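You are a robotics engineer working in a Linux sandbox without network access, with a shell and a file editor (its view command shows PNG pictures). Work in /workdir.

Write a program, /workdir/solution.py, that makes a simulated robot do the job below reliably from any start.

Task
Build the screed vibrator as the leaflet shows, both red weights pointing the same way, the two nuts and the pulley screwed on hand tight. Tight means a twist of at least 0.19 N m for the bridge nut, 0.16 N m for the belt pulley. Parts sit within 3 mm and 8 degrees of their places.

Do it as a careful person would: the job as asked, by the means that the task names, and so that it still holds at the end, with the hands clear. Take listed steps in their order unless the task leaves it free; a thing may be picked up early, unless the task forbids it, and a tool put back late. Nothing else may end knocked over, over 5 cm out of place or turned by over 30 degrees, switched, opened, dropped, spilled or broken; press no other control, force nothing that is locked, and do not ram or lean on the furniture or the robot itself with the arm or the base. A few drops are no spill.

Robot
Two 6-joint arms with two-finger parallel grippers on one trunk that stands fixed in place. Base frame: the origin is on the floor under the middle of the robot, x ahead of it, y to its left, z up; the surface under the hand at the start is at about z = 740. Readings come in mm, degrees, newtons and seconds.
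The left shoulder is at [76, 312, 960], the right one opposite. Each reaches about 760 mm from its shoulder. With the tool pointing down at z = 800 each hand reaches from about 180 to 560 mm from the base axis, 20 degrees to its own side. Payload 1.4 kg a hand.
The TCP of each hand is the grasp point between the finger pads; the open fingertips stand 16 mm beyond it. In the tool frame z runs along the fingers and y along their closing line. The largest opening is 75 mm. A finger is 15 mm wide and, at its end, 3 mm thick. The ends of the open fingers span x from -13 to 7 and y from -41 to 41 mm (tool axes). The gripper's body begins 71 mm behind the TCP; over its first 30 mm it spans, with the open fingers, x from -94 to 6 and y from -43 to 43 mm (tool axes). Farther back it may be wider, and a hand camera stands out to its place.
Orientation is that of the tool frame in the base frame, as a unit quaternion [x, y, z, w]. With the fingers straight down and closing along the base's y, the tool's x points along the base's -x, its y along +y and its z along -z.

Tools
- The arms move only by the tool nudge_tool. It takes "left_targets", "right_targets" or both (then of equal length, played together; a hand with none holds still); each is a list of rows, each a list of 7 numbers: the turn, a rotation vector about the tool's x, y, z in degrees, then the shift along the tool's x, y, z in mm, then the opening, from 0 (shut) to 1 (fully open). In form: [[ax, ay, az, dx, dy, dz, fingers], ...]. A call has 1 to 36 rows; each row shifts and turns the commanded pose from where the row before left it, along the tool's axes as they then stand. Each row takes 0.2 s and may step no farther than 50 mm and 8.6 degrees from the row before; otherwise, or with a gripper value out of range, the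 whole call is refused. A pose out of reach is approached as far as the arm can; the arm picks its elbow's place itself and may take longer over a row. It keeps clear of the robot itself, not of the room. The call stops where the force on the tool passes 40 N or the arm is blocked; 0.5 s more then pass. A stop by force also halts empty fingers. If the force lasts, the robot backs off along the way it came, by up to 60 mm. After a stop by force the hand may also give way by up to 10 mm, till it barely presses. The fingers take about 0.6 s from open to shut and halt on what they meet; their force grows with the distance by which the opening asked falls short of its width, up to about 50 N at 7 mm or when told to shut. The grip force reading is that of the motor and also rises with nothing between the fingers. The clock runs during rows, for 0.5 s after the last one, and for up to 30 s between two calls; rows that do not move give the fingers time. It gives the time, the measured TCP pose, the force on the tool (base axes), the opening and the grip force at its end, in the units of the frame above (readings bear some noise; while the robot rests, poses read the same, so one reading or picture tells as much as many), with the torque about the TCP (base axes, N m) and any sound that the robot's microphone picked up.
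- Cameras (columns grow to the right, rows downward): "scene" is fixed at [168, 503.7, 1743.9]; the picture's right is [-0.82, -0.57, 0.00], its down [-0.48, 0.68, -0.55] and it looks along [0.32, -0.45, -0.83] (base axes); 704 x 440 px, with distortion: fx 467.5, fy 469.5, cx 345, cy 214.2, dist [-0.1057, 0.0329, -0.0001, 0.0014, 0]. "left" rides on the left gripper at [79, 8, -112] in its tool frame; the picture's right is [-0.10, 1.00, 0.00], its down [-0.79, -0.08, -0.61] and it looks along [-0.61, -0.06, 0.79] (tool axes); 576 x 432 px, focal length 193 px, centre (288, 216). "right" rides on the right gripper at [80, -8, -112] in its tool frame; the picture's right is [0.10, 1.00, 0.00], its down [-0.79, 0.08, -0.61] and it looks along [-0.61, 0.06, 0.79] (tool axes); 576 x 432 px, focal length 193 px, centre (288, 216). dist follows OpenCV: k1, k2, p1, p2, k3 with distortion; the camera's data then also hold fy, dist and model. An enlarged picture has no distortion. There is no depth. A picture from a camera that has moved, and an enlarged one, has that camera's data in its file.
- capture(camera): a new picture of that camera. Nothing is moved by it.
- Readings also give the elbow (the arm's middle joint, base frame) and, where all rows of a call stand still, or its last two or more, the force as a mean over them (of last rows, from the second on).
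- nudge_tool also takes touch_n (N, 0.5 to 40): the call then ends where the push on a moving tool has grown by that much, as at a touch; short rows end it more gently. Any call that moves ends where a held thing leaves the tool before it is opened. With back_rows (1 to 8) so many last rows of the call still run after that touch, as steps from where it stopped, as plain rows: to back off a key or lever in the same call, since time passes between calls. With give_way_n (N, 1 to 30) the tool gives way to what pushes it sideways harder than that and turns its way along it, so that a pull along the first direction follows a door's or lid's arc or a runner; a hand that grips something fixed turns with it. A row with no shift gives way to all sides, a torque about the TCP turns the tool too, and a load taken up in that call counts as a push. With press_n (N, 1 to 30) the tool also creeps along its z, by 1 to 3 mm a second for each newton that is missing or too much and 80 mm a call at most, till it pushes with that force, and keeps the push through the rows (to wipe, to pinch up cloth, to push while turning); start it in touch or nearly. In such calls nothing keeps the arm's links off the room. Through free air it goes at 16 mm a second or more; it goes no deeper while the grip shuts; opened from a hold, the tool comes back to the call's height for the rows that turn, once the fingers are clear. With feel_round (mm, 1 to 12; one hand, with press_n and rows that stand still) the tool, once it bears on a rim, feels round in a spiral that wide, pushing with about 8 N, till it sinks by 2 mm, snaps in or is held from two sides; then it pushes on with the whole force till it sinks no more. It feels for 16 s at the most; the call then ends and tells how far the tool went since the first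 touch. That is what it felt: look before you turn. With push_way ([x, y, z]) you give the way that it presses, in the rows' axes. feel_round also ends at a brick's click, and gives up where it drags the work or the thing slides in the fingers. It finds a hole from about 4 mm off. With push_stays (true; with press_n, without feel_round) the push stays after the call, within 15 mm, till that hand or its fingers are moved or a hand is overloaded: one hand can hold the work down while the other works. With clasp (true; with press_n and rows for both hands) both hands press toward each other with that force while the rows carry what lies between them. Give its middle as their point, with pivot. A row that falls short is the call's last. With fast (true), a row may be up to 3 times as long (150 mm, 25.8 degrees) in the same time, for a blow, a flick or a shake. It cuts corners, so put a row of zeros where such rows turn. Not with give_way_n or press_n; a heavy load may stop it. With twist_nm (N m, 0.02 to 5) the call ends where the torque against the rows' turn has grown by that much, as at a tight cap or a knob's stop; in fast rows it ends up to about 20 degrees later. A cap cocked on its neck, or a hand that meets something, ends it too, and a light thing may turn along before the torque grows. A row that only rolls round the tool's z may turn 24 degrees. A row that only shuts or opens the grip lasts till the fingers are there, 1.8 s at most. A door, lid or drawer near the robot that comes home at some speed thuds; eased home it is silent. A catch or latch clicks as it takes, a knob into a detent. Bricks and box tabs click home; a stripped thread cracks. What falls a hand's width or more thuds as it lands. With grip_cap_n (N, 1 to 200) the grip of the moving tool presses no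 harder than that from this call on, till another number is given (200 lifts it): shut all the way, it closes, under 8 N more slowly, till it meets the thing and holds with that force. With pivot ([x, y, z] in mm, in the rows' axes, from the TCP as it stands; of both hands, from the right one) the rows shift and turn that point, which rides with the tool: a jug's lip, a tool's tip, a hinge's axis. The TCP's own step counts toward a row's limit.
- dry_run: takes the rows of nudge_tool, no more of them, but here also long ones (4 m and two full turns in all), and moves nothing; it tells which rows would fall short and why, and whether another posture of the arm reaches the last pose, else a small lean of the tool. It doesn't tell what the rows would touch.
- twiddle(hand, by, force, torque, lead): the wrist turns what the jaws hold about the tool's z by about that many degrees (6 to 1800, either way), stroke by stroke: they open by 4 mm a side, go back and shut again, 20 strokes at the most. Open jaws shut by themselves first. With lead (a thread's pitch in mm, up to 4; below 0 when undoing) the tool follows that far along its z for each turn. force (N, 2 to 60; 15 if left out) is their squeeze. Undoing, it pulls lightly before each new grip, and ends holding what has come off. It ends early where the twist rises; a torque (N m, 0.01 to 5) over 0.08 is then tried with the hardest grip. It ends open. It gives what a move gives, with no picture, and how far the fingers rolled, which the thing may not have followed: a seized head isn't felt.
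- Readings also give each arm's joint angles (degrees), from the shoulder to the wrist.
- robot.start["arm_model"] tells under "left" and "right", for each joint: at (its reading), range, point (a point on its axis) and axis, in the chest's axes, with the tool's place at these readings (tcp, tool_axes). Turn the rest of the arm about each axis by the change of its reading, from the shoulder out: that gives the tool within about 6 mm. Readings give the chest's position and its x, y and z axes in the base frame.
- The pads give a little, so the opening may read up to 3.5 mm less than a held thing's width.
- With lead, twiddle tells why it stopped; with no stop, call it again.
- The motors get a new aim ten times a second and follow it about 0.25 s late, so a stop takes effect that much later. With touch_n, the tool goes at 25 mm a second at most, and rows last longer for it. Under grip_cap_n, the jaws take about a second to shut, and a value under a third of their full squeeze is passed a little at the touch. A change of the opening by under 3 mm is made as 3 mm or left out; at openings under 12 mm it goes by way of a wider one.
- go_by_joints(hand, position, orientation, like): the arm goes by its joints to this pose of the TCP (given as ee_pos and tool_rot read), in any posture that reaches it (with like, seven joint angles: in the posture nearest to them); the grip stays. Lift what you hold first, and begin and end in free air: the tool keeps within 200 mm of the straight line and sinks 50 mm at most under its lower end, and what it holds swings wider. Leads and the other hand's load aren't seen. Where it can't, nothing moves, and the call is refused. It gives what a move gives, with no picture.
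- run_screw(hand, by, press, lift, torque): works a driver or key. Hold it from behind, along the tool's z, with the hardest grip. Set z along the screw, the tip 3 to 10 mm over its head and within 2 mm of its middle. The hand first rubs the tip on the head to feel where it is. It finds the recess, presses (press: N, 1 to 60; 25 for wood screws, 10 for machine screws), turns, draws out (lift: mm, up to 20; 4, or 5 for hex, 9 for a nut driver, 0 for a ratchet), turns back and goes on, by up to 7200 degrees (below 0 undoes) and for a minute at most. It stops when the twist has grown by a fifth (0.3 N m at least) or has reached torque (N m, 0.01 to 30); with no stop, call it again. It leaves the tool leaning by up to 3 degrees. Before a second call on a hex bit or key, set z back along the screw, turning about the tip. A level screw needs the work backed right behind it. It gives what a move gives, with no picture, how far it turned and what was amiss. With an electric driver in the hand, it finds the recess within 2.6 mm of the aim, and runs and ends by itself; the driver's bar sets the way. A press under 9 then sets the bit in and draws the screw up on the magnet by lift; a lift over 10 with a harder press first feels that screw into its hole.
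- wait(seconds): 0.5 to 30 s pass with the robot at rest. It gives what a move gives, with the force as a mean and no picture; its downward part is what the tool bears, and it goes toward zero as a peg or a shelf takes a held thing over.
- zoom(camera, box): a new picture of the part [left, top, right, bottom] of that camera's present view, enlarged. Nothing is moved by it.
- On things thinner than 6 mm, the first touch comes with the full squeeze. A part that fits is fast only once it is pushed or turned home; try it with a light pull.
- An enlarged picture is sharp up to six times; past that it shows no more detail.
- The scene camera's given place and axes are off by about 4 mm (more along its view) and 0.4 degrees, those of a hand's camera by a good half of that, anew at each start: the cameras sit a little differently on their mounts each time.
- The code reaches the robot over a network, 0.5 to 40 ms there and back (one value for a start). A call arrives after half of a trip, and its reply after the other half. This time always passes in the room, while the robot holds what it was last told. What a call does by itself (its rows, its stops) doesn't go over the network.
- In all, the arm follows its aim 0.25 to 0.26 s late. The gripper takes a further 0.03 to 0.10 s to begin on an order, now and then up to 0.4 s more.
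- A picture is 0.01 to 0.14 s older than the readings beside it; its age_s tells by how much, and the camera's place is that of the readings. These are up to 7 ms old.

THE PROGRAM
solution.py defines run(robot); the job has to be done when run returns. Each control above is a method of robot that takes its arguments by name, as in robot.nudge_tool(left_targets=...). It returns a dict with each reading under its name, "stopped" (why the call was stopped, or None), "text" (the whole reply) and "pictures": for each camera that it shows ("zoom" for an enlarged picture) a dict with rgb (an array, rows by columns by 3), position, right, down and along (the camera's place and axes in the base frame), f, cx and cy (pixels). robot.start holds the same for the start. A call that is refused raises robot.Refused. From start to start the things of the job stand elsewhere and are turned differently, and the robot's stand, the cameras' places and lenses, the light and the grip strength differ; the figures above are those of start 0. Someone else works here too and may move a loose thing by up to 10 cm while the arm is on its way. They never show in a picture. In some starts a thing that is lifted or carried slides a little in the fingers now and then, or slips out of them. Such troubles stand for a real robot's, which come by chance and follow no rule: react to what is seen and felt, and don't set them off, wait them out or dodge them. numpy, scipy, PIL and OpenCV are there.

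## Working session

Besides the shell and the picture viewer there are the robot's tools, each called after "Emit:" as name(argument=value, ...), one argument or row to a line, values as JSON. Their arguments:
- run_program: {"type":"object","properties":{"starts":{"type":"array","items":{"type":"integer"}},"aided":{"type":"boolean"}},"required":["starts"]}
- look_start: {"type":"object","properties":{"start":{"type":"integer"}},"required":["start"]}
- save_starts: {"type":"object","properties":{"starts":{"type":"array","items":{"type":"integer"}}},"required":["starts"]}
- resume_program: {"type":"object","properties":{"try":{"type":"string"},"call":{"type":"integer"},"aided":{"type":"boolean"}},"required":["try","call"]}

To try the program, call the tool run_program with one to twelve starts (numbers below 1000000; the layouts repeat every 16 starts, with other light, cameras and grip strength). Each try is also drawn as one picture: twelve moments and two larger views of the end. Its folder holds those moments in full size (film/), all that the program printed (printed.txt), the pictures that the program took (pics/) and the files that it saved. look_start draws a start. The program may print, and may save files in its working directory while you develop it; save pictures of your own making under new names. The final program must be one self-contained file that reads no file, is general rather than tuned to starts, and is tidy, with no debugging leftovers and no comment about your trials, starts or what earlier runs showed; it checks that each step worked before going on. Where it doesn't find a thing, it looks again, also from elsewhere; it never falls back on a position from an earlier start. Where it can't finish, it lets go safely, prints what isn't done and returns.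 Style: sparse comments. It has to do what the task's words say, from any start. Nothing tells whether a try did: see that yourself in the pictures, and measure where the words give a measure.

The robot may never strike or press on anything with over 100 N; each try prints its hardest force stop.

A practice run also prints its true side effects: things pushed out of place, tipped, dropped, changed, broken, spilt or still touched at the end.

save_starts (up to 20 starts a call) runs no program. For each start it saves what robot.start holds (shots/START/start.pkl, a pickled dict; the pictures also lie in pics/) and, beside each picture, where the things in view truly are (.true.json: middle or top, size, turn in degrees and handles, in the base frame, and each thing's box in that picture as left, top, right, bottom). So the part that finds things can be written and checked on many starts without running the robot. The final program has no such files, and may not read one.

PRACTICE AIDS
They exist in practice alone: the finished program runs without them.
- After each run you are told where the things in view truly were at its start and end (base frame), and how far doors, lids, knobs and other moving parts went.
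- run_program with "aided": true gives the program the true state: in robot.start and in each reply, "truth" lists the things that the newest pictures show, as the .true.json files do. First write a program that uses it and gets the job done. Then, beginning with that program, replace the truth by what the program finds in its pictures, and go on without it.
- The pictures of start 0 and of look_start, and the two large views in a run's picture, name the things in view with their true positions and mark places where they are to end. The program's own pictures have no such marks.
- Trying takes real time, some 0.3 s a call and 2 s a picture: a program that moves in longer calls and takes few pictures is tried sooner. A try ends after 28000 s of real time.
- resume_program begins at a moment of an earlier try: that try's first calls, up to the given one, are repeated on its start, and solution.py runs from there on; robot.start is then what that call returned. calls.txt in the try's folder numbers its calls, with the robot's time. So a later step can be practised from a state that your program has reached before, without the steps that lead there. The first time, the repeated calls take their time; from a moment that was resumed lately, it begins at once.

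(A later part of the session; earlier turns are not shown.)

Emit:
run_program(
  starts=[17,20,21,31,19,26,28,30,32,34,38,41],
)

```text
start 17: the program ran to its end; ended at 2578 s after 1909 calls; force stops 1, the hardest at 60 N; side effects: none; picture: runs/048_start17/film.png
truly, at the start (base frame, mm): sealed bearing middle [368.0, -189.0, 746.0], turned -147.0 degrees; vibrator shaft middle [500.0, 295.0, 791.0], turned -40.0 degrees; eccentric weight middle [468.0, -70.0, 749.0], turned -127.0 degrees; brass spacer middle [692.0, -26.0, 746.0], turned 28.0 degrees; eccentric weight middle [542.0, -315.0, 749.0], turned 58.0 degrees; sealed bearing middle [544.0, 69.0, 746.0], turned -29.0 degrees; bearing bridge middle [580.0, -544.0, 747.0], turned -155.0 degrees; bridge nut middle [559.0, 395.0, 746.0], turned 64.0 degrees; bridge nut middle [502.0, 338.0, 746.0], turned 79.0 degrees; belt pulley middle [421.0, -316.0, 750.0], turned -79.0 degrees
truly, at the end (base frame, mm): sealed bearing middle [570.0, -100.0, 765.0], turned -154.0 degrees; vibrator shaft middle [569.0, -100.0, 810.0], turned -157.0 degrees; eccentric weight middle [553.0, -98.0, 786.0], turned -97.0 degrees; brass spacer middle [569.0, -100.0, 802.0], turned 4.0 degrees; eccentric weight middle [553.0, -98.0, 817.0], turned -97.0 degrees; sealed bearing middle [570.0, -100.0, 834.0], turned -44.0 degrees; bearing bridge middle [569.0, -100.0, 838.0], turned -90.0 degrees; bridge nut middle [570.0, -28.0, 851.0], turned -45.0 degrees; bridge nut middle [570.0, -172.0, 851.0], turned 33.0 degrees; belt pulley middle [569.0, -100.0, 860.0], turned -1.0 degrees
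c0 106; c1 174; c2 262; c3 337; spacer: the spacer is not where it was
spacer: there is no room to take the spacer
c4 496; c5 600; c6 688; c7 772; first nut: the nut is not where it was
c8 1054; second nut: the nut cannot be fitted as it sits in the fingers
c9 1563; pulley: the pulley cannot be fitted as it sits in the fingers
pulley: the pulley cannot be fitted as it sits in the fingers
c10 1908; time 2736

start 20: the program ran to its end; ended at 2854 s after 1986 calls; force stops 0; side effects: none; picture: runs/048_start20/film.png
truly, at the start (base frame, mm): sealed bearing middle [497.0, 176.0, 746.0], turned -120.0 degrees; vibrator shaft middle [681.0, 179.0, 791.0], turned 63.0 degrees; eccentric weight middle [394.0, 1.0, 749.0], turned 71.0 degrees; brass spacer middle [462.0, 392.0, 746.0], turned 53.0 degrees; eccentric weight middle [657.0, -5.0, 749.0], turned -47.0 degrees; sealed bearing middle [598.0, 382.0, 746.0], turned -3.0 degrees; bearing bridge middle [560.0, -299.0, 747.0], turned 142.0 degrees; bridge nut middle [420.0, 145.0, 746.0], turned -128.0 degrees; bridge nut middle [367.0, 271.0, 746.0], turned 77.0 degrees; belt pulley middle [475.0, -94.0, 750.0], turned 122.0 degrees
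truly, at the end (base frame, mm): sealed bearing middle [520.0, 50.0, 834.0], turned -66.0 degrees; eccentric weight middle [503.0, 49.0, 817.0], turned -89.0 degrees; brass spacer middle [520.0, 49.0, 802.0], turned 36.0 degrees; eccentric weight middle [503.0, 49.0, 786.0], turned -89.0 degrees; sealed bearing middle [520.0, 50.0, 765.0], turned -33.0 degrees; bearing bridge middle [519.0, 50.0, 838.0], turned -90.0 degrees; bridge nut middle [520.0, -22.0, 851.0], turned -124.0 degrees; bridge nut middle [520.0, 122.0, 851.0], turned 92.0 degrees; belt pulley middle [520.0, 50.0, 860.0], turned -136.0 degrees
c0 103; c1 175; c2 276; lower weight: the weight is not where it was
c3 429; c4 484; upper weight: the weight is not where it was
upper weight: the weight is not where it was
upper weight: the weight is not where it was
upper weight: the weight is not where it was
upper weight: the weight is not where it was
upper weight: the weight is not where it was
upper weight: the weight is not where it was
upper weight: the weight is not where it was
upper weight: the weight could not be brought within reach
c5 1064; c6 1188; c7 1266; c8 1529; c9 1743; c10 1985; time 2693

start 21: the program ran to its end; ended at 1906 s after 1373 calls; force stops 0; side effects: none; picture: runs/048_start21/film.png
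truly, at the start (base frame, mm): sealed bearing middle [326.0, 330.0, 746.0], turned -138.0 degrees; vibrator shaft middle [141.0, 747.0, 791.0], turned -59.0 degrees; eccentric weight middle [293.0, 258.0, 749.0], turned 128.0 degrees; brass spacer middle [267.0, 662.0, 746.0], turned 33.0 degrees; eccentric weight middle [503.0, 183.0, 749.0], turned 156.0 degrees; sealed bearing middle [283.0, 842.0, 746.0], turned 149.0 degrees; bearing bridge middle [527.0, 394.0, 747.0], turned 129.0 degrees; bridge nut middle [71.0, 790.0, 746.0], turned 21.0 degrees; bridge nut middle [279.0, 423.0, 746.0], turned 69.0 degrees; belt pulley middle [707.0, 101.0, 750.0], turned 147.0 degrees; shaft block middle [318.0, 601.0, 755.0], turned -45.0 degrees
truly, at the end (base frame, mm): vibrator shaft middle [403.0, 403.0, 810.0], turned -103.0 degrees; eccentric weight middle [392.0, 391.0, 817.0], turned -43.0 degrees; brass spacer middle [403.0, 403.0, 802.0], turned -19.0 degrees; eccentric weight middle [391.0, 391.0, 786.0], turned -43.0 degrees; sealed bearing middle [403.0, 403.0, 765.0], turned 93.0 degrees; bearing bridge middle [403.0, 403.0, 838.0], turned 135.0 degrees; bridge nut middle [454.0, 352.0, 851.0], turned -45.0 degrees; bridge nut middle [352.0, 454.0, 851.0], turned 133.0 degrees; belt pulley middle [403.0, 403.0, 860.0], turned -155.0 degrees; shaft block middle [318.0, 601.0, 755.0], turned -45.0 degrees
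c0 90; lower bearing: the bearing is not where it was
c1 174; c2 223; c3 286; c4 352; c5 461; c6 562; c7 676; c8 899; c9 1110; c10 1372; time 2036

start 31: the program ran to its end; ended at 949 s after 799 calls; force stops 0; side effects: none; picture: runs/048_start31/film.png
truly, at the start (base frame, mm): sealed bearing middle [372.0, 308.0, 746.0], turned 124.0 degrees; vibrator shaft middle [486.0, 400.0, 791.0], turned -115.0 degrees; eccentric weight middle [421.0, 133.0, 749.0], turned -112.0 degrees; brass spacer middle [39.0, 542.0, 746.0], turned 30.0 degrees; eccentric weight middle [613.0, 162.0, 749.0], turned 103.0 degrees; sealed bearing middle [159.0, 460.0, 746.0], turned 136.0 degrees; bearing bridge middle [575.0, 422.0, 747.0], turned 142.0 degrees; bridge nut middle [389.0, 528.0, 746.0], turned 71.0 degrees; bridge nut middle [471.0, 535.0, 746.0], turned -152.0 degrees; belt pulley middle [687.0, 102.0, 750.0], turned 19.0 degrees; shaft block middle [283.0, 636.0, 755.0], turned -45.0 degrees
truly, at the end (base frame, mm): sealed bearing middle [367.0, 438.0, 765.0], turned 149.0 degrees; vibrator shaft middle [365.0, 436.0, 811.0], turned -99.0 degrees; eccentric weight middle [356.0, 424.0, 786.0], turned -40.0 degrees; brass spacer middle [366.0, 436.0, 803.0], turned -10.0 degrees; eccentric weight middle [354.0, 423.0, 817.0], turned -40.0 degrees; sealed bearing middle [364.0, 435.0, 835.0], turned 176.0 degrees; bearing bridge middle [368.0, 438.0, 846.0], turned 135.0 degrees; bridge nut middle [389.0, 528.0, 746.0], turned 71.0 degrees; bridge nut middle [471.0, 535.0, 746.0], turned -152.0 degrees; belt pulley middle [687.0, 102.0, 750.0], turned 19.0 degrees; shaft block middle [283.0, 636.0, 755.0], turned -45.0 degrees
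c0 89; c1 165; c2 231; c3 306; c4 372; c5 473; c6 557; bridge: the bridge is not seen at its place
bridge: the bridge is not seen at its place
bridge: the bridge is not seen at its place
bridge: the bridge is not seen at its place
bridge: the bridge is not seen at its place
bridge: the bridge is not seen at its place
bridge: the bridge is not seen at its place
bridge: the bridge is not seen at its place
bridge: the bridge is not seen at its place
bridge: the bridge is not seen at its place
GAVE UP the bridge could not be fitted
time 1014

start 19: the program ran to its end; ended at 2136 s after 1499 calls; force stops 0; side effects: none; picture: runs/048_start19/film.png
truly, at the start (base frame, mm): sealed bearing middle [508.0, 151.0, 746.0], turned 152.0 degrees; vibrator shaft middle [444.0, -145.0, 791.0], turned 0.0 degrees; eccentric weight middle [563.0, -239.0, 749.0], turned -17.0 degrees; brass spacer middle [396.0, 86.0, 746.0], turned -98.0 degrees; eccentric weight middle [471.0, -343.0, 749.0], turned 119.0 degrees; sealed bearing middle [634.0, -69.0, 746.0], turned -128.0 degrees; bearing bridge middle [452.0, -513.0, 747.0], turned 145.0 degrees; bridge nut middle [560.0, 295.0, 746.0], turned 90.0 degrees; bridge nut middle [729.0, 232.0, 746.0], turned 111.0 degrees; belt pulley middle [373.0, -131.0, 750.0], turned -176.0 degrees; shaft block middle [600.0, 100.0, 755.0], turned -90.0 degrees
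truly, at the end (base frame, mm): vibrator shaft middle [520.0, -101.0, 810.0], turned 26.0 degrees; eccentric weight middle [503.0, -100.0, 786.0], turned -94.0 degrees; brass spacer middle [519.0, -101.0, 802.0], turned -144.0 degrees; eccentric weight middle [503.0, -100.0, 817.0], turned -94.0 degrees; sealed bearing middle [520.0, -101.0, 765.0], turned -129.0 degrees; bearing bridge middle [520.0, -101.0, 838.0], turned -90.0 degrees; bridge nut middle [520.0, -172.0, 851.0], turned 72.0 degrees; bridge nut middle [520.0, -28.0, 851.0], turned 50.0 degrees; belt pulley middle [520.0, -101.0, 860.0], turned -101.0 degrees
c0 103; c1 192; c2 251; c3 331; c4 399; c5 523; c6 608; c7 676; c8 962; c9 1254; c10 1498; time 2297

start 26: the program ran to its end; ended at 3019 s after 2255 calls; force stops 1, the hardest at 42 N; side effects: none; picture: runs/048_start26/film.png
truly, at the start (base frame, mm): sealed bearing middle [240.0, -420.0, 746.0], turned 51.0 degrees; vibrator shaft middle [406.0, -220.0, 791.0], turned -44.0 degrees; eccentric weight middle [266.0, -646.0, 749.0], turned 24.0 degrees; brass spacer middle [489.0, -184.0, 746.0], turned -83.0 degrees; eccentric weight middle [153.0, -470.0, 749.0], turned 41.0 degrees; sealed bearing middle [694.0, 41.0, 746.0], turned -62.0 degrees; bearing bridge middle [468.0, -473.0, 747.0], turned -140.0 degrees; bridge nut middle [518.0, -30.0, 746.0], turned -50.0 degrees; bridge nut middle [526.0, 42.0, 746.0], turned -93.0 degrees; belt pulley middle [106.0, -575.0, 750.0], turned -142.0 degrees
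truly, at the end (base frame, mm): sealed bearing middle [403.0, -332.0, 765.0], turned 7.0 degrees; vibrator shaft middle [403.0, -333.0, 810.0], turned -68.0 degrees; eccentric weight middle [417.0, -343.0, 786.0], turned 52.0 degrees; brass spacer middle [404.0, -333.0, 802.0], turned -109.0 degrees; eccentric weight middle [417.0, -343.0, 817.0], turned 52.0 degrees; bearing bridge middle [403.0, -332.0, 838.0], turned -135.0 degrees; bridge nut middle [352.0, -383.0, 851.0], turned -14.0 degrees; bridge nut middle [454.0, -281.0, 851.0], turned -85.0 degrees
c0 128; c1 212; c2 269; lower weight: there is no clear way for the arm
lower weight: there is no clear way for the arm
lower weight: there is no clear way for the arm
lower weight: there is no clear way for the arm
c3 485; c4 542; c5 651; c6 761; c7 829; c8 1056; c9 1286; pulley: the fingers did not get around the pulley
pulley: the hand does not come to rest at its aim
pulley: the pulley is not where it was
pulley: the fingers did not get around the pulley
pulley: the fingers did not get around the pulley
pulley: the pulley is not where it was
pulley: not found: pulley
pulley: not found: pulley
pulley: not found: pulley
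pulley: not found: pulley
GAVE UP the pulley could not be fitted
time 2693

start 28: the program ran to its end; ended at 2225 s after 1548 calls; force stops 0; side effects: none; picture: runs/048_start28/film.png
truly, at the start (base frame, mm): sealed bearing middle [506.0, 362.0, 746.0], turned -54.0 degrees; vibrator shaft middle [614.0, 397.0, 791.0], turned -159.0 degrees; eccentric weight middle [301.0, -119.0, 749.0], turned 25.0 degrees; brass spacer middle [582.0, 258.0, 746.0], turned -95.0 degrees; eccentric weight middle [500.0, 88.0, 749.0], turned 53.0 degrees; sealed bearing middle [379.0, 55.0, 746.0], turned 88.0 degrees; bearing bridge middle [509.0, -227.0, 747.0], turned -4.0 degrees; bridge nut middle [372.0, 261.0, 746.0], turned 102.0 degrees; bridge nut middle [481.0, 262.0, 746.0], turned -149.0 degrees; belt pulley middle [549.0, -325.0, 750.0], turned -119.0 degrees
truly, at the end (base frame, mm): sealed bearing middle [520.0, -50.0, 834.0], turned -87.0 degrees; vibrator shaft middle [520.0, -51.0, 810.0], turned 145.0 degrees; eccentric weight middle [503.0, -49.0, 786.0], turned -95.0 degrees; eccentric weight middle [503.0, -49.0, 817.0], turned -95.0 degrees; sealed bearing middle [520.0, -50.0, 765.0], turned 57.0 degrees; bearing bridge middle [520.0, -50.0, 838.0], turned 90.0 degrees; bridge nut middle [520.0, 22.0, 851.0], turned 97.0 degrees; bridge nut middle [520.0, -122.0, 851.0], turned 176.0 degrees; belt pulley middle [519.0, -51.0, 860.0], turned -32.0 degrees
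c0 105; c1 200; c2 271; c3 352; c4 450; c5 550; c6 650; bridge: the bridge is not where it was
c7 737; c8 1028; c9 1305; c10 1547; time 2311

start 30: the program ran to its end; ended at 2200 s after 1666 calls; force stops 0; side effects: none; picture: runs/048_start30/film.png
truly, at the start (base frame, mm): sealed bearing middle [421.0, 21.0, 746.0], turned 144.0 degrees; vibrator shaft middle [456.0, 237.0, 791.0], turned -6.0 degrees; eccentric weight middle [389.0, -260.0, 749.0], turned -90.0 degrees; brass spacer middle [449.0, 82.0, 746.0], turned 83.0 degrees; eccentric weight middle [269.0, -48.0, 749.0], turned 50.0 degrees; sealed bearing middle [482.0, 367.0, 746.0], turned 10.0 degrees; bearing bridge middle [641.0, -91.0, 747.0], turned 77.0 degrees; bridge nut middle [545.0, 452.0, 746.0], turned 161.0 degrees; bridge nut middle [509.0, 259.0, 746.0], turned -17.0 degrees; belt pulley middle [522.0, -249.0, 750.0], turned 141.0 degrees
truly, at the end (base frame, mm): sealed bearing middle [421.0, 21.0, 746.0], turned 144.0 degrees; vibrator shaft middle [456.0, 237.0, 791.0], turned -6.0 degrees; eccentric weight middle [389.0, -260.0, 749.0], turned -90.0 degrees; brass spacer middle [449.0, 82.0, 746.0], turned 83.0 degrees; eccentric weight middle [269.0, -48.0, 749.0], turned 50.0 degrees; sealed bearing middle [520.0, 50.0, 768.0], turned -19.0 degrees; bearing bridge middle [641.0, -91.0, 747.0], turned 77.0 degrees; bridge nut middle [545.0, 452.0, 746.0], turned 161.0 degrees; bridge nut middle [509.0, 259.0, 746.0], turned -17.0 degrees; belt pulley middle [522.0, -249.0, 750.0], turned 141.0 degrees
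c0 106; lower bearing: the bearing slipped out
lower bearing: not found: bearing
lower bearing: not found: bearing
lower bearing: not found: bearing
lower bearing: not found: bearing
lower bearing: not found: bearing
lower bearing: not found: bearing
lower bearing: not found: bearing
lower bearing: not found: bearing
lower bearing: not found: bearing
GAVE UP the lower bearing could not be fitted
time 1737

start 32: the program ran to its end; ended at 2307 s after 1664 calls; force stops 1, the hardest at 40 N; side effects: none; picture: runs/048_start32/film.png
truly, at the start (base frame, mm): sealed bearing middle [527.0, 433.0, 746.0], turned -153.0 degrees; vibrator shaft middle [502.0, 280.0, 791.0], turned -90.0 degrees; eccentric weight middle [395.0, 4.0, 749.0], turned -145.0 degrees; brass spacer middle [337.0, 166.0, 746.0], turned -17.0 degrees; eccentric weight middle [433.0, -167.0, 749.0], turned 69.0 degrees; sealed bearing middle [712.0, 381.0, 746.0], turned 69.0 degrees; bearing bridge middle [572.0, -321.0, 747.0], turned 118.0 degrees; bridge nut middle [421.0, 115.0, 746.0], turned 77.0 degrees; bridge nut middle [514.0, 329.0, 746.0], turned 152.0 degrees; belt pulley middle [401.0, -424.0, 750.0], turned -50.0 degrees
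truly, at the end (base frame, mm): sealed bearing middle [520.0, 50.0, 765.0], turned 176.0 degrees; eccentric weight middle [503.0, 49.0, 786.0], turned -87.0 degrees; brass spacer middle [520.0, 49.0, 802.0], turned 3.0 degrees; eccentric weight middle [503.0, 49.0, 817.0], turned -88.0 degrees; sealed bearing middle [520.0, 49.0, 834.0], turned 36.0 degrees; bearing bridge middle [520.0, 49.0, 838.0], turned -90.0 degrees; bridge nut middle [520.0, -22.0, 853.0], turned 111.0 degrees; bridge nut middle [520.0, 122.0, 851.0], turned 157.0 degrees; belt pulley middle [520.0, 50.0, 860.0], turned 94.0 degrees
c0 109; c1 194; c2 243; c3 316; c4 387; c5 482; c6 640; c7 725; first nut: the hand does not come to rest at its aim
first nut: the hand does not come to rest at its aim
first nut: the hand does not come to rest at its aim
first nut: the hand does not come to rest at its aim
first nut: the hand does not come to rest at its aim
first nut: the hand does not come to rest at its aim
c8 1148; c9 1397; c10 1663; time 2359

start 34: the program ran to its end; ended at 1996 s after 1418 calls; force stops 1, the hardest at 44 N; side effects: none; picture: runs/048_start34/film.png
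truly, at the start (base frame, mm): sealed bearing middle [488.0, 550.0, 746.0], turned -97.0 degrees; vibrator shaft middle [565.0, 128.0, 791.0], turned 2.0 degrees; eccentric weight middle [603.0, -108.0, 749.0], turned 167.0 degrees; brass spacer middle [417.0, 344.0, 746.0], turned 23.0 degrees; eccentric weight middle [437.0, -261.0, 749.0], turned 49.0 degrees; sealed bearing middle [271.0, 606.0, 746.0], turned -95.0 degrees; bearing bridge middle [663.0, 104.0, 747.0], turned 103.0 degrees; bridge nut middle [618.0, 530.0, 746.0], turned -159.0 degrees; bridge nut middle [356.0, 537.0, 746.0], turned 148.0 degrees; belt pulley middle [458.0, 79.0, 750.0], turned 42.0 degrees
truly, at the end (base frame, mm): sealed bearing middle [520.0, 249.0, 834.0], turned -129.0 degrees; vibrator shaft middle [520.0, 250.0, 810.0], turned 30.0 degrees; eccentric weight middle [503.0, 250.0, 817.0], turned -90.0 degrees; eccentric weight middle [503.0, 250.0, 786.0], turned -90.0 degrees; sealed bearing middle [520.0, 250.0, 765.0], turned -158.0 degrees; bearing bridge middle [519.0, 250.0, 838.0], turned 90.0 degrees; bridge nut middle [520.0, 322.0, 851.0], turned -67.0 degrees; bridge nut middle [520.0, 178.0, 851.0], turned 157.0 degrees; belt pulley middle [520.0, 250.0, 860.0], turned 90.0 degrees
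c0 105; c1 181; c2 238; c3 331; c4 409; c5 500; c6 601; c7 731; c8 980; c9 1208; c10 1417; time 2188

start 38: the program ran to its end; ended at 2216 s after 1543 calls; force stops 1, the hardest at 53 N; side effects: none; picture: runs/048_start38/film.png
truly, at the start (base frame, mm): sealed bearing middle [368.0, 191.0, 746.0], turned 134.0 degrees; vibrator shaft middle [420.0, -145.0, 752.0], turned 179.0 degrees; eccentric weight middle [382.0, -125.0, 749.0], turned -11.0 degrees; brass spacer middle [368.0, -1.0, 746.0], turned 115.0 degrees; eccentric weight middle [472.0, -258.0, 749.0], turned -173.0 degrees; sealed bearing middle [450.0, 312.0, 746.0], turned 25.0 degrees; bearing bridge middle [671.0, -362.0, 747.0], turned 124.0 degrees; bridge nut middle [528.0, 19.0, 746.0], turned 22.0 degrees; bridge nut middle [458.0, 151.0, 746.0], turned -154.0 degrees; belt pulley middle [418.0, -514.0, 750.0], turned 7.0 degrees
truly, at the end (base frame, mm): sealed bearing middle [520.0, -100.0, 765.0], turned 73.0 degrees; vibrator shaft middle [520.0, -100.0, 810.0], turned -34.0 degrees; eccentric weight middle [503.0, -99.0, 786.0], turned -94.0 degrees; brass spacer middle [519.0, -100.0, 802.0], turned 70.0 degrees; eccentric weight middle [503.0, -99.0, 817.0], turned -94.0 degrees; sealed bearing middle [520.0, -101.0, 834.0], turned -18.0 degrees; bearing bridge middle [519.0, -100.0, 838.0], turned -90.0 degrees; bridge nut middle [520.0, -28.0, 851.0], turned 51.0 degrees; bridge nut middle [520.0, -172.0, 851.0], turned -123.0 degrees; belt pulley middle [519.0, -100.0, 860.0], turned 125.0 degrees
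c0 186; lower bearing: the fingers did not get around the bearing
c1 287; c2 440; c3 510; c4 568; c5 638; c6 715; bridge: there is no room to take the bridge
c7 828; c8 1053; c9 1309; c10 1542; time 2409

start 41: the program ran to its end; ended at 1290 s after 1042 calls; force stops 1, the hardest at 53 N; side effects: none; picture: runs/048_start41/film.png
truly, at the start (base frame, mm): sealed bearing middle [483.0, 30.0, 746.0], turned 27.0 degrees; vibrator shaft middle [600.0, -133.0, 791.0], turned -96.0 degrees; eccentric weight middle [369.0, -232.0, 749.0], turned -180.0 degrees; brass spacer middle [346.0, 289.0, 746.0], turned -15.0 degrees; eccentric weight middle [569.0, -250.0, 749.0], turned -1.0 degrees; sealed bearing middle [624.0, 329.0, 746.0], turned -16.0 degrees; bearing bridge middle [671.0, -350.0, 747.0], turned -95.0 degrees; bridge nut middle [412.0, 98.0, 746.0], turned 22.0 degrees; bridge nut middle [443.0, 176.0, 746.0], turned -142.0 degrees; belt pulley middle [541.0, -519.0, 750.0], turned 124.0 degrees
truly, at the end (base frame, mm): sealed bearing middle [520.0, -100.0, 765.0], turned -48.0 degrees; vibrator shaft middle [517.0, -100.0, 811.0], turned -96.0 degrees; eccentric weight middle [499.0, -98.0, 817.0], turned -96.0 degrees; brass spacer middle [517.0, -100.0, 803.0], turned 4.0 degrees; eccentric weight middle [502.0, -99.0, 786.0], turned -96.0 degrees; sealed bearing middle [515.0, -100.0, 835.0], turned -60.0 degrees; bearing bridge middle [520.0, -100.0, 846.0], turned -90.0 degrees; bridge nut middle [412.0, 98.0, 746.0], turned 22.0 degrees; bridge nut middle [443.0, 176.0, 746.0], turned -142.0 degrees; belt pulley middle [541.0, -519.0, 750.0], turned 124.0 degrees
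c0 105; c1 203; c2 261; c3 326; c4 400; c5 470; c6 573; bridge: the bridge could not be brought within reach
bridge: the bridge is not seen at its place
bridge: the bridge is not seen at its place
bridge: the bridge is not seen at its place
bridge: the bridge is not seen at its place
bridge: the bridge is not seen at its place
bridge: the bridge is not seen at its place
bridge: the bridge is not seen at its place
bridge: the bridge is not seen at its place
bridge: the bridge is not seen at its place
GAVE UP the bridge could not be fitted
time 1279
```

```bash
cd /workdir; for s in 17 20 21 31 19 26 28 30 32 34 38 41; do echo == $s; awk '/PRINT c6/,/PRINT c7/' runs/048_start$s/log.txt | grep "sink \|gauge \|\] shaft\|right shaft\|stopped" | head -14 | cut -c1-150; done
```

```text
== 17
[755 965s] sink bridge 0 4 [-0.06  0.16  8.17] [-0.9  -0.06 10.14] [-0.28 -0.41 -0.07]
[758 984s] sink bridge 0.6 9.5 [-0.9  -0.06 10.14] [-0.27 -0.36  9.85] [-0.47 -1.09  0.33]
[761 1005s] sink bridge -1.2 15.0 [-0.27 -0.36  9.85] [0.31 0.25 8.44] [-0.61 -1.92 -0.07]
[764 1021s] sink bridge 1.2 20.5 [0.31 0.25 8.44] [-1.1   0.68 -7.69] [-0.58 -0.81  0.63]
[771 1032s] shaft 0.72 0.23 [-0.    0.   -0.04] [ 0.81  0.3  -0.  ] top [ 0.51 -1.34] yaw -95.78
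[772 1033s] gauge bridge 0.95 0.86 [-0.44  0.94  0.9 ] [ 0.04  0.09 -0.83]
== 20
[1252 1508s] sink bridge 0 4 [-1.41 -1.04 21.2 ] [ 0.42 -0.44  8.75] [-0.22 -0.16  0.12]
[1258 1528s] sink bridge 0.6 4 [ 0.72 -0.2   0.22] [ 0.22 -0.23  0.04] [ 0.   -0.1   0.27]
[1265 1537s] shaft 0.74 0.2 [ 0.   -0.   -0.05] [-0.09 -0.73 -0.  ] top [-1.21  0.15] yaw 29.55
[1266 1538s] gauge bridge 0.87 0.86 [ 0.49 -0.38  0.75] [ 0.04 -0.01 -0.4 ]
== 21
[628 848s] sink bridge 0 4 [-0.56 -0.44  9.34] [-0.78 -0.17  9.96] [-0.29  0.07  0.35]
[631 868s] sink bridge 0.6 9.5 [-0.78 -0.17  9.96] [-0.58 -0.42  9.53] [-0.34 -0.    0.4 ]
[634 888s] sink bridge -1.2 15.0 [-0.58 -0.42  9.53] [-0.69  0.35  9.16] [-0.1   0.32 -0.25]
[637 908s] sink bridge 1.2 20.5 [-0.69  0.35  9.16] [-1.17 -0.06  8.98] [-0.22  0.69  0.02]
[640 928s] sink bridge -1.2 26.0 [-1.17 -0.06  8.98] [-1.08 -0.1   7.88] [ 0.24  0.9  -0.46]
[647 940s] shaft 0.11 0.13 [-0.  0. -0.] [-1.93 -5.14  0.  ] top [-8.51  3.19] yaw -90.31
[648 940s] gauge bridge 0.54 0.87 [-0.56 -0.44  8.65] [ 0.25 -0.19 -0.17]
[665 961s] right shaft [4.54 4.48 0.  ] 2 [0.13 1.79 0.03] [-2.8 -1.3 10.3]
[666 964s] right shaft [4.54 4.48 0.  ] 3 [-0.18  2.72  0.13] [-0.8 -1.7 10.2]
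[667 967s] right shaft [4.54 4.48 0.  ] 4 [0.03 3.15 0.24] [-1.5 -3.5  9.7]
[668 970s] right shaft [4.54 4.48 0.  ] 5 [0.69 3.07 0.16] [-1.3 -1.9 10.9]
[669 973s] right shaft [4.54 4.48 0.  ] 6 [  9.94  16.92 -11.92] [ 7.7 -0.1  0.3]
[675 982s] shaft 0.84 0.16 [-0.  0. -0.] [ 0.76 -0.15 -0.  ] top [-0.25 -1.27] yaw -90.39
[676 982s] gauge bridge 0.96 0.85 [-0.18  0.88  0.6 ] [-0.04 -0.04  0.46]
== 31
[623 818s] sink bridge 0 4 [-0.21 -1.37  9.  ] [-0.39 -1.07  9.71] [-0.13 -0.08  0.06]
[626 837s] sink bridge 0.6 9.5 [-0.39 -1.07  9.71] [-0.42 -0.76  9.33] [ 0.14 -0.06  0.39]
[629 857s] sink bridge -1.2 15.0 [-0.42 -0.76  9.33] [-0.63 -0.69  9.4 ] [ 0.37  0.21 -0.34]
[632 877s] sink bridge 1.2 20.5 [-0.63 -0.69  9.4 ] [-0.05 -0.36  9.45] [0.35 0.35 0.18]
[635 899s] sink bridge -1.2 26.0 [-0.05 -0.36  9.45] [-0.7  -0.51  8.42] [ 0.81  0.93 -0.26]
[642 914s] shaft 0.26 0.24 [-0.   -0.    0.05] [ 1.86 -3.13 -0.  ] top [-5.18 -3.09] yaw -24.5
[643 915s] gauge bridge 0.42 0.83 [-0.58 -1.01  7.08] [ 0.35 -0.64  0.02]
[647 918s] gauge bridge 0.43 0.83 [-0.57 -1.01  6.86] [ 0.36 -0.72  0.05]
[659 925s] shaft 0.3 0.32 [ 0.   -0.   -0.01] [ 1.67 -3.    0.  ] top [-4.97 -2.76] yaw -24.5
[660 926s] gauge bridge 0.48 0.93 [ 0.05 -1.03  9.64] [ 0.16 -0.1   0.14]
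[665 929s] gauge bridge 0.48 0.93 [ 0.03 -1.02  9.77] [0.12 0.07 0.04]
[676 936s] shaft 0.32 0.2 [0. 0. 0.] [-1.55  1.47  0.  ] top [2.43 2.57] yaw -24.47
[677 936s] gauge bridge 0.48 0.93 [ 0.03 -1.03  9.63] [ 0.13 -0.1   0.13]
[682 939s] gauge bridge 0.48 0.93 [ 0.04 -1.02  9.56] [ 0.15 -0.07  0.12]
== 19
[659 919s] sink bridge 0 4 [ 0.02 -0.25  9.59] [0.27 0.32 9.93] [ 0.05  0.34 -0.14]
[662 940s] sink bridge 0.6 9.5 [0.27 0.32 9.93] [-0.25  0.15  9.52] [-0.11  0.76  0.03]
[665 960s] sink bridge -1.2 15.0 [-0.25  0.15  9.52] [-0.15 -0.06  9.12] [-0.27  1.2  -0.46]
[668 981s] sink bridge 1.2 20.5 [-0.15 -0.06  9.12] [ 0.01 -0.44 -3.86] [-0.75  0.18  0.53]
[675 995s] shaft 0.75 0.22 [-0.   -0.    0.01] [-0.05 -0.82 -0.  ] top [-1.35  0.08] yaw 23.91
[676 996s] gauge bridge 0.95 0.83 [ 0.56 -0.77  1.2 ] [-0.12 -0.04 -0.51]
== 26
[808 986s] sink bridge 0 4 [-0.64 -1.23  9.34] [ 0.08 -0.98  9.39] [-0.4  -0.11 -0.02]
[811 1003s] sink bridge 0.6 9.5 [ 0.08 -0.98  9.39] [-0.38 -0.67  9.28] [-0.48  0.07  0.13]
[814 1022s] sink bridge -1.2 15.0 [-0.38 -0.67  9.28] [-0.19 -0.93  9.14] [-0.89  0.18  0.07]
[817 1041s] sink bridge 1.2 20.5 [-0.19 -0.93  9.14] [-0.5  -0.8   7.98] [-1.17  0.39  0.27]
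[820 1060s] sink bridge -1.2 26.0 [-0.5  -0.8   7.98] [-0.55 -0.81  6.91] [-1.66  1.    0.3 ]
[828 1073s] shaft 0.65 0.14 [-0.  0. -0.] [0.48 0.14 0.  ] top [ 0.23 -0.8 ] yaw 37.48
[829 1073s] gauge bridge 0.98 0.78 [ 0.29 -0.05  0.35] [ 0.17 -0.09 -0.64]
== 28
[714 965s] sink bridge 0 4 [-0.72  0.31  8.86] [-0.13  0.56  9.64] [ 0.38  0.19 -0.07]
[717 982s] sink bridge 0.6 9.5 [-0.13  0.56  9.64] [-0.56 -0.1   9.04] [0.11 0.32 0.28]
[721 1005s] sink bridge -1.2 15.0 [-0.56 -0.1   9.04] [-0.55  0.17  8.48] [-0.05  0.87 -0.31]
[724 1026s] sink bridge 1.2 20.5 [-0.55  0.17  8.48] [-0.58 -0.26  8.21] [-0.79  1.44  0.03]
[727 1047s] sink bridge -1.2 26.0 [-0.58 -0.26  8.21] [ 0.76 -0.72 -5.  ] [-0.43  0.07 -0.08]
[736 1059s] shaft 0.69 0.22 [ 0.    0.   -0.07] [ 0.72 -0.25  0.  ] top [-0.42 -1.2 ] yaw -37.51
[737 1059s] gauge bridge 0.97 0.87 [ 0.3  -0.49  0.55] [-0.16  0.1  -0.53]
== 30
== 32
[703 965s] sink bridge 0 4 [-0.33 -0.69 22.59] [ 0.21 -0.77 11.09] [-0.36 -0.03  0.13]
[708 990s] sink bridge 0.6 9.5 [-0.35 -0.16  8.92] [ 0.08 -0.21  8.8 ] [-0.64  0.62  0.18]
[711 1009s] sink bridge -1.2 15.0 [ 0.08 -0.21  8.8 ] [-0.25 -0.21  8.7 ] [-0.75  1.2  -0.13]
[714 1031s] sink bridge 1.2 20.5 [-0.25 -0.21  8.7 ] [-0.6  -0.3   7.33] [-1.43  1.89  0.42]
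[715 1038s] stopped right stopped in row 12 (right hand): the force on the tool passed its limit at 40 N (the readings are from after th
[717 1041s] sink bridge -1.2 26.0 [-0.6  -0.3   7.33] [-0.3  -0.28 -3.73] [-2.08  1.72  0.57]
[724 1052s] shaft 0.33 0.54 [ 0.   -0.   -0.12] [-0.07 -0.78 -0.  ] top [-1.3   0.11] yaw 33.58
[725 1052s] gauge bridge 0.95 0.84 [-0.   -0.42  0.43] [-0.04 -0.03 -0.51]
== 34
[710 978s] sink bridge 0 4 [-0.38 -1.03  9.09] [-0.23 -0.79  9.18] [-0.59  0.06  0.25]
[714 1004s] sink bridge 0.6 9.5 [-0.23 -0.79  9.18] [-0.18 -0.87  9.07] [-0.83  0.19  0.15]
[717 1028s] sink bridge -1.2 15.0 [-0.18 -0.87  9.07] [-0.03 -0.31  8.14] [-0.83  0.71 -0.19]
[720 1052s] sink bridge 1.2 20.5 [-0.03 -0.31  8.14] [-0.27 -0.43  7.27] [-1.15  0.9  -0.29]
[723 1065s] sink bridge -1.2 26.0 [-0.27 -0.43  7.27] [ 0.24 -0.88 -3.66] [-0.97  1.06 -0.5 ]
[730 1074s] shaft 0.65 0.24 [-0.   -0.   -0.04] [-0.54 -0.05 -0.  ] top [-0.08  0.9 ] yaw 35.88
[731 1075s] gauge bridge 0.97 0.84 [0.1  0.77 0.7 ] [ 0.12 -0.07  0.5 ]
== 38
[810 1080s] sink bridge 0 4 [-0.21  0.16  9.38] [0.52 0.09 9.81] [ 0.11  0.37 -0.02]
[813 1097s] sink bridge 0.6 9.5 [0.52 0.09 9.81] [-0.16 -0.75  8.64] [-0.47  1.    0.03]
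[816 1115s] sink bridge -1.2 15.0 [-0.16 -0.75  8.64] [-0.47 -0.08  7.73] [-0.14  1.78  0.04]
[820 1135s] sink bridge 1.2 20.5 [-0.47 -0.08  7.73] [ 1.1  -0.83 -3.62] [-0.51  1.22  0.61]
[827 1149s] shaft 0.85 0.22 [ 0.   -0.   -0.02] [0.65 0.35 0.  ] top [ 0.59 -1.07] yaw -89.72
[828 1150s] gauge bridge 0.95 0.86 [ 0.5  -0.77  1.09] [-0.12 -0.16 -0.65]
== 41
[881 1089s] sink bridge 0 4 [ 0.64 -0.48  9.65] [ 0.18 -0.25  9.98] [-0.28 -0.41 -0.01]
[884 1108s] sink bridge 0.6 9.5 [ 0.18 -0.25  9.98] [ 0.71 -0.4   9.8 ] [-0.31 -1.16  0.15]
[887 1128s] sink bridge -1.2 15.0 [ 0.71 -0.4   9.8 ] [0.24 0.08 9.57] [-0.28 -1.68 -0.19]
[890 1147s] sink bridge 1.2 20.5 [0.24 0.08 9.57] [0.96 0.09 8.82] [ 0.18 -2.41  0.29]
[893 1169s] sink bridge -1.2 26.0 [0.96 0.09 8.82] [ 0.55 -0.12  7.76] [-0.22 -3.04  0.38]
[901 1183s] shaft 0.1 0.07 [ 0.   -0.    0.01] [1.62 4.99 0.  ] top [ 8.27 -2.69] yaw 24.9
[902 1183s] gauge bridge 0.39 0.86 [ 0.48 -0.53  7.05] [ 0.24 -0.   -0.13]
[907 1186s] gauge bridge 0.39 0.84 [ 0.52 -0.97  6.33] [ 0.06  0.26 -0.27]
[919 1198s] shaft 0.19 0.28 [-0.  0.  0.] [-0.02 -1.87 -0.  ] top [-3.1   0.03] yaw 24.83
[920 1199s] gauge bridge 0.45 0.91 [ 0.   -1.04  9.48] [ 0.19  0.13 -0.23]
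[924 1201s] gauge bridge 0.45 0.94 [-0.01 -1.02  9.8 ] [ 0.1   0.08 -0.2 ]
[935 1208s] shaft 0.17 0.32 [ 0.   -0.   -0.01] [-1.52 -2.97  0.  ] top [-4.93  2.51] yaw 24.87
[936 1209s] gauge bridge 0.44 0.93 [ 0.01 -1.03  9.57] [ 0.21  0.16 -0.25]
[940 1212s] gauge bridge 0.46 0.94 [-0.02 -1.04  9.71] [ 0.22  0.14 -0.24]
```

```bash
cd /workdir; for s in 17 26 32 34 38 41; do echo == $s; grep -B3 -A2 "stopped.*force\|stopped.* N" runs/048_start$s/log.txt | cut -c1-190 | head -14; done
```

```text
== 17
[677 871s] press 6.4 [  0.85   0.73 115.03] [-4.2 -2.1  3.6]
[678 874s] press 14.4 [  2.43   0.22 110.98] [ 1.6  1.7 13.2]
[679 877s] press 22.4 [  1.65  -0.36 107.17] [ 0.6  1.7 21.1]
[681 887s] stopped right stopped in row 16 (right hand): the force on the tool passed its limit at 60 N (the readings are from after th
[681 887s] press 32.0 [ 7.94  3.35 99.31] [6.4 1.7 4.3]
[682 890s] press 12.8 [ 8.39  2.16 95.01] [ 6.2  3.1 15.7]
== 26
[1494 1879s] REACH ["right hand out of reach, approached as far as the arm can: row 1 (row 1: the arm would meet the robot's body; short by 11.0 mm and 1.0 degrees)"]
[1496 1880s] REACH ["right hand out of reach, approached as far as the arm can: row 1 (row 1: the arm would meet the robot's body; short by 11.0 mm and 1.0 degrees)"]
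[1498 1881s] REACH ["right hand out of reach, approached as far as the arm can: row 1 (row 1: the arm would meet the robot's body; short by 10.0 mm and 1.0 degrees)"]
[1504 1888s] stopped right stopped in row 3 (right hand): the force on the tool passed its limit at 42 N (the readings are from after the
[1505 1889s] swinging 13.06 3.8
[1506 1889s] grip error [-87.55  85.3    0.94] [ 1.98  1.07 -2.77]
== 32
[711 1009s] sink bridge -1.2 15.0 [ 0.08 -0.21  8.8 ] [-0.25 -0.21  8.7 ] [-0.75  1.2  -0.13]
[714 1031s] orient 0.86 0.26 [-1.8  -0.22 -2.11] [-0.21  0.25  0.22]
[714 1031s] sink bridge 1.2 20.5 [-0.25 -0.21  8.7 ] [-0.6  -0.3   7.33] [-1.43  1.89  0.42]
[715 1038s] stopped right stopped in row 12 (right hand): the force on the tool passed its limit at 40 N (the readings are from after th
[717 1041s] orient 0.81 0.26 [5.31 1.61 6.76] [ 0.77 -0.84 -0.15]
[717 1041s] sink bridge -1.2 26.0 [-0.6  -0.3   7.33] [-0.3  -0.28 -3.73] [-2.08  1.72  0.57]
== 34
[590 831s] press 7.2 [ -4.17  -0.07 113.66] [-2.7 -0.7  6.9]
[591 835s] press 16.2 [ -6.47   1.67 109.57] [ 3.3 -1.1 14. ]
[592 838s] press 25.2 [ -8.19   2.08 106.48] [-1.8 -1.3 24.7]
[593 840s] stopped left stopped in row 3 (left hand): the force on the tool passed its limit at 44 N (the readings are from after the 
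[594 854s] press 36.0 [-5.41  2.23 87.63] [-3.5 -1.  31.1]
[595 858s] press 14.4 [ 0.38  1.57 96.6 ] [-3.9  0.  17.6]
== 38
[704 959s] press 6.4 [ -1.37   0.95 116.17] [-2.6 -0.5  5.8]
[705 962s] press 14.4 [  0.99   0.56 112.99] [-1.5 -0.1 12.1]
[706 965s] press 22.4 [  2.19  -0.21 110.69] [-2.2 -1.1 19.9]
[708 977s] stopped right stopped in row 24 (right hand): the force on the tool passed its limit at 53 N (the readings are from after th
[708 977s] press 32.0 [  4.27   1.95 100.08] [ 0.  -0.6  2. ]
[709 980s] press 12.8 [ 4.76  1.19 97.09] [ 3.3  1.4 15.6]
== 41
[562 793s] press 6.4 [ -0.89   1.91 115.49] [-2.5 -2.2  4.9]
[563 797s] press 14.4 [  2.72   0.33 111.98] [-1.8 -1.6 12.8]
[564 800s] press 22.4 [  2.59  -0.47 109.69] [-1.2 -0.5 20.6]
[566 810s] stopped right stopped in row 15 (right hand): the force on the tool passed its limit at 53 N (the readings are from after th
[566 810s] press 32.0 [ 3.24  0.86 99.73] [-0.1  0.   2.8]
[567 814s] press 12.8 [ 2.86 -0.42 96.74] [ 2.5  1.  16.3]
```

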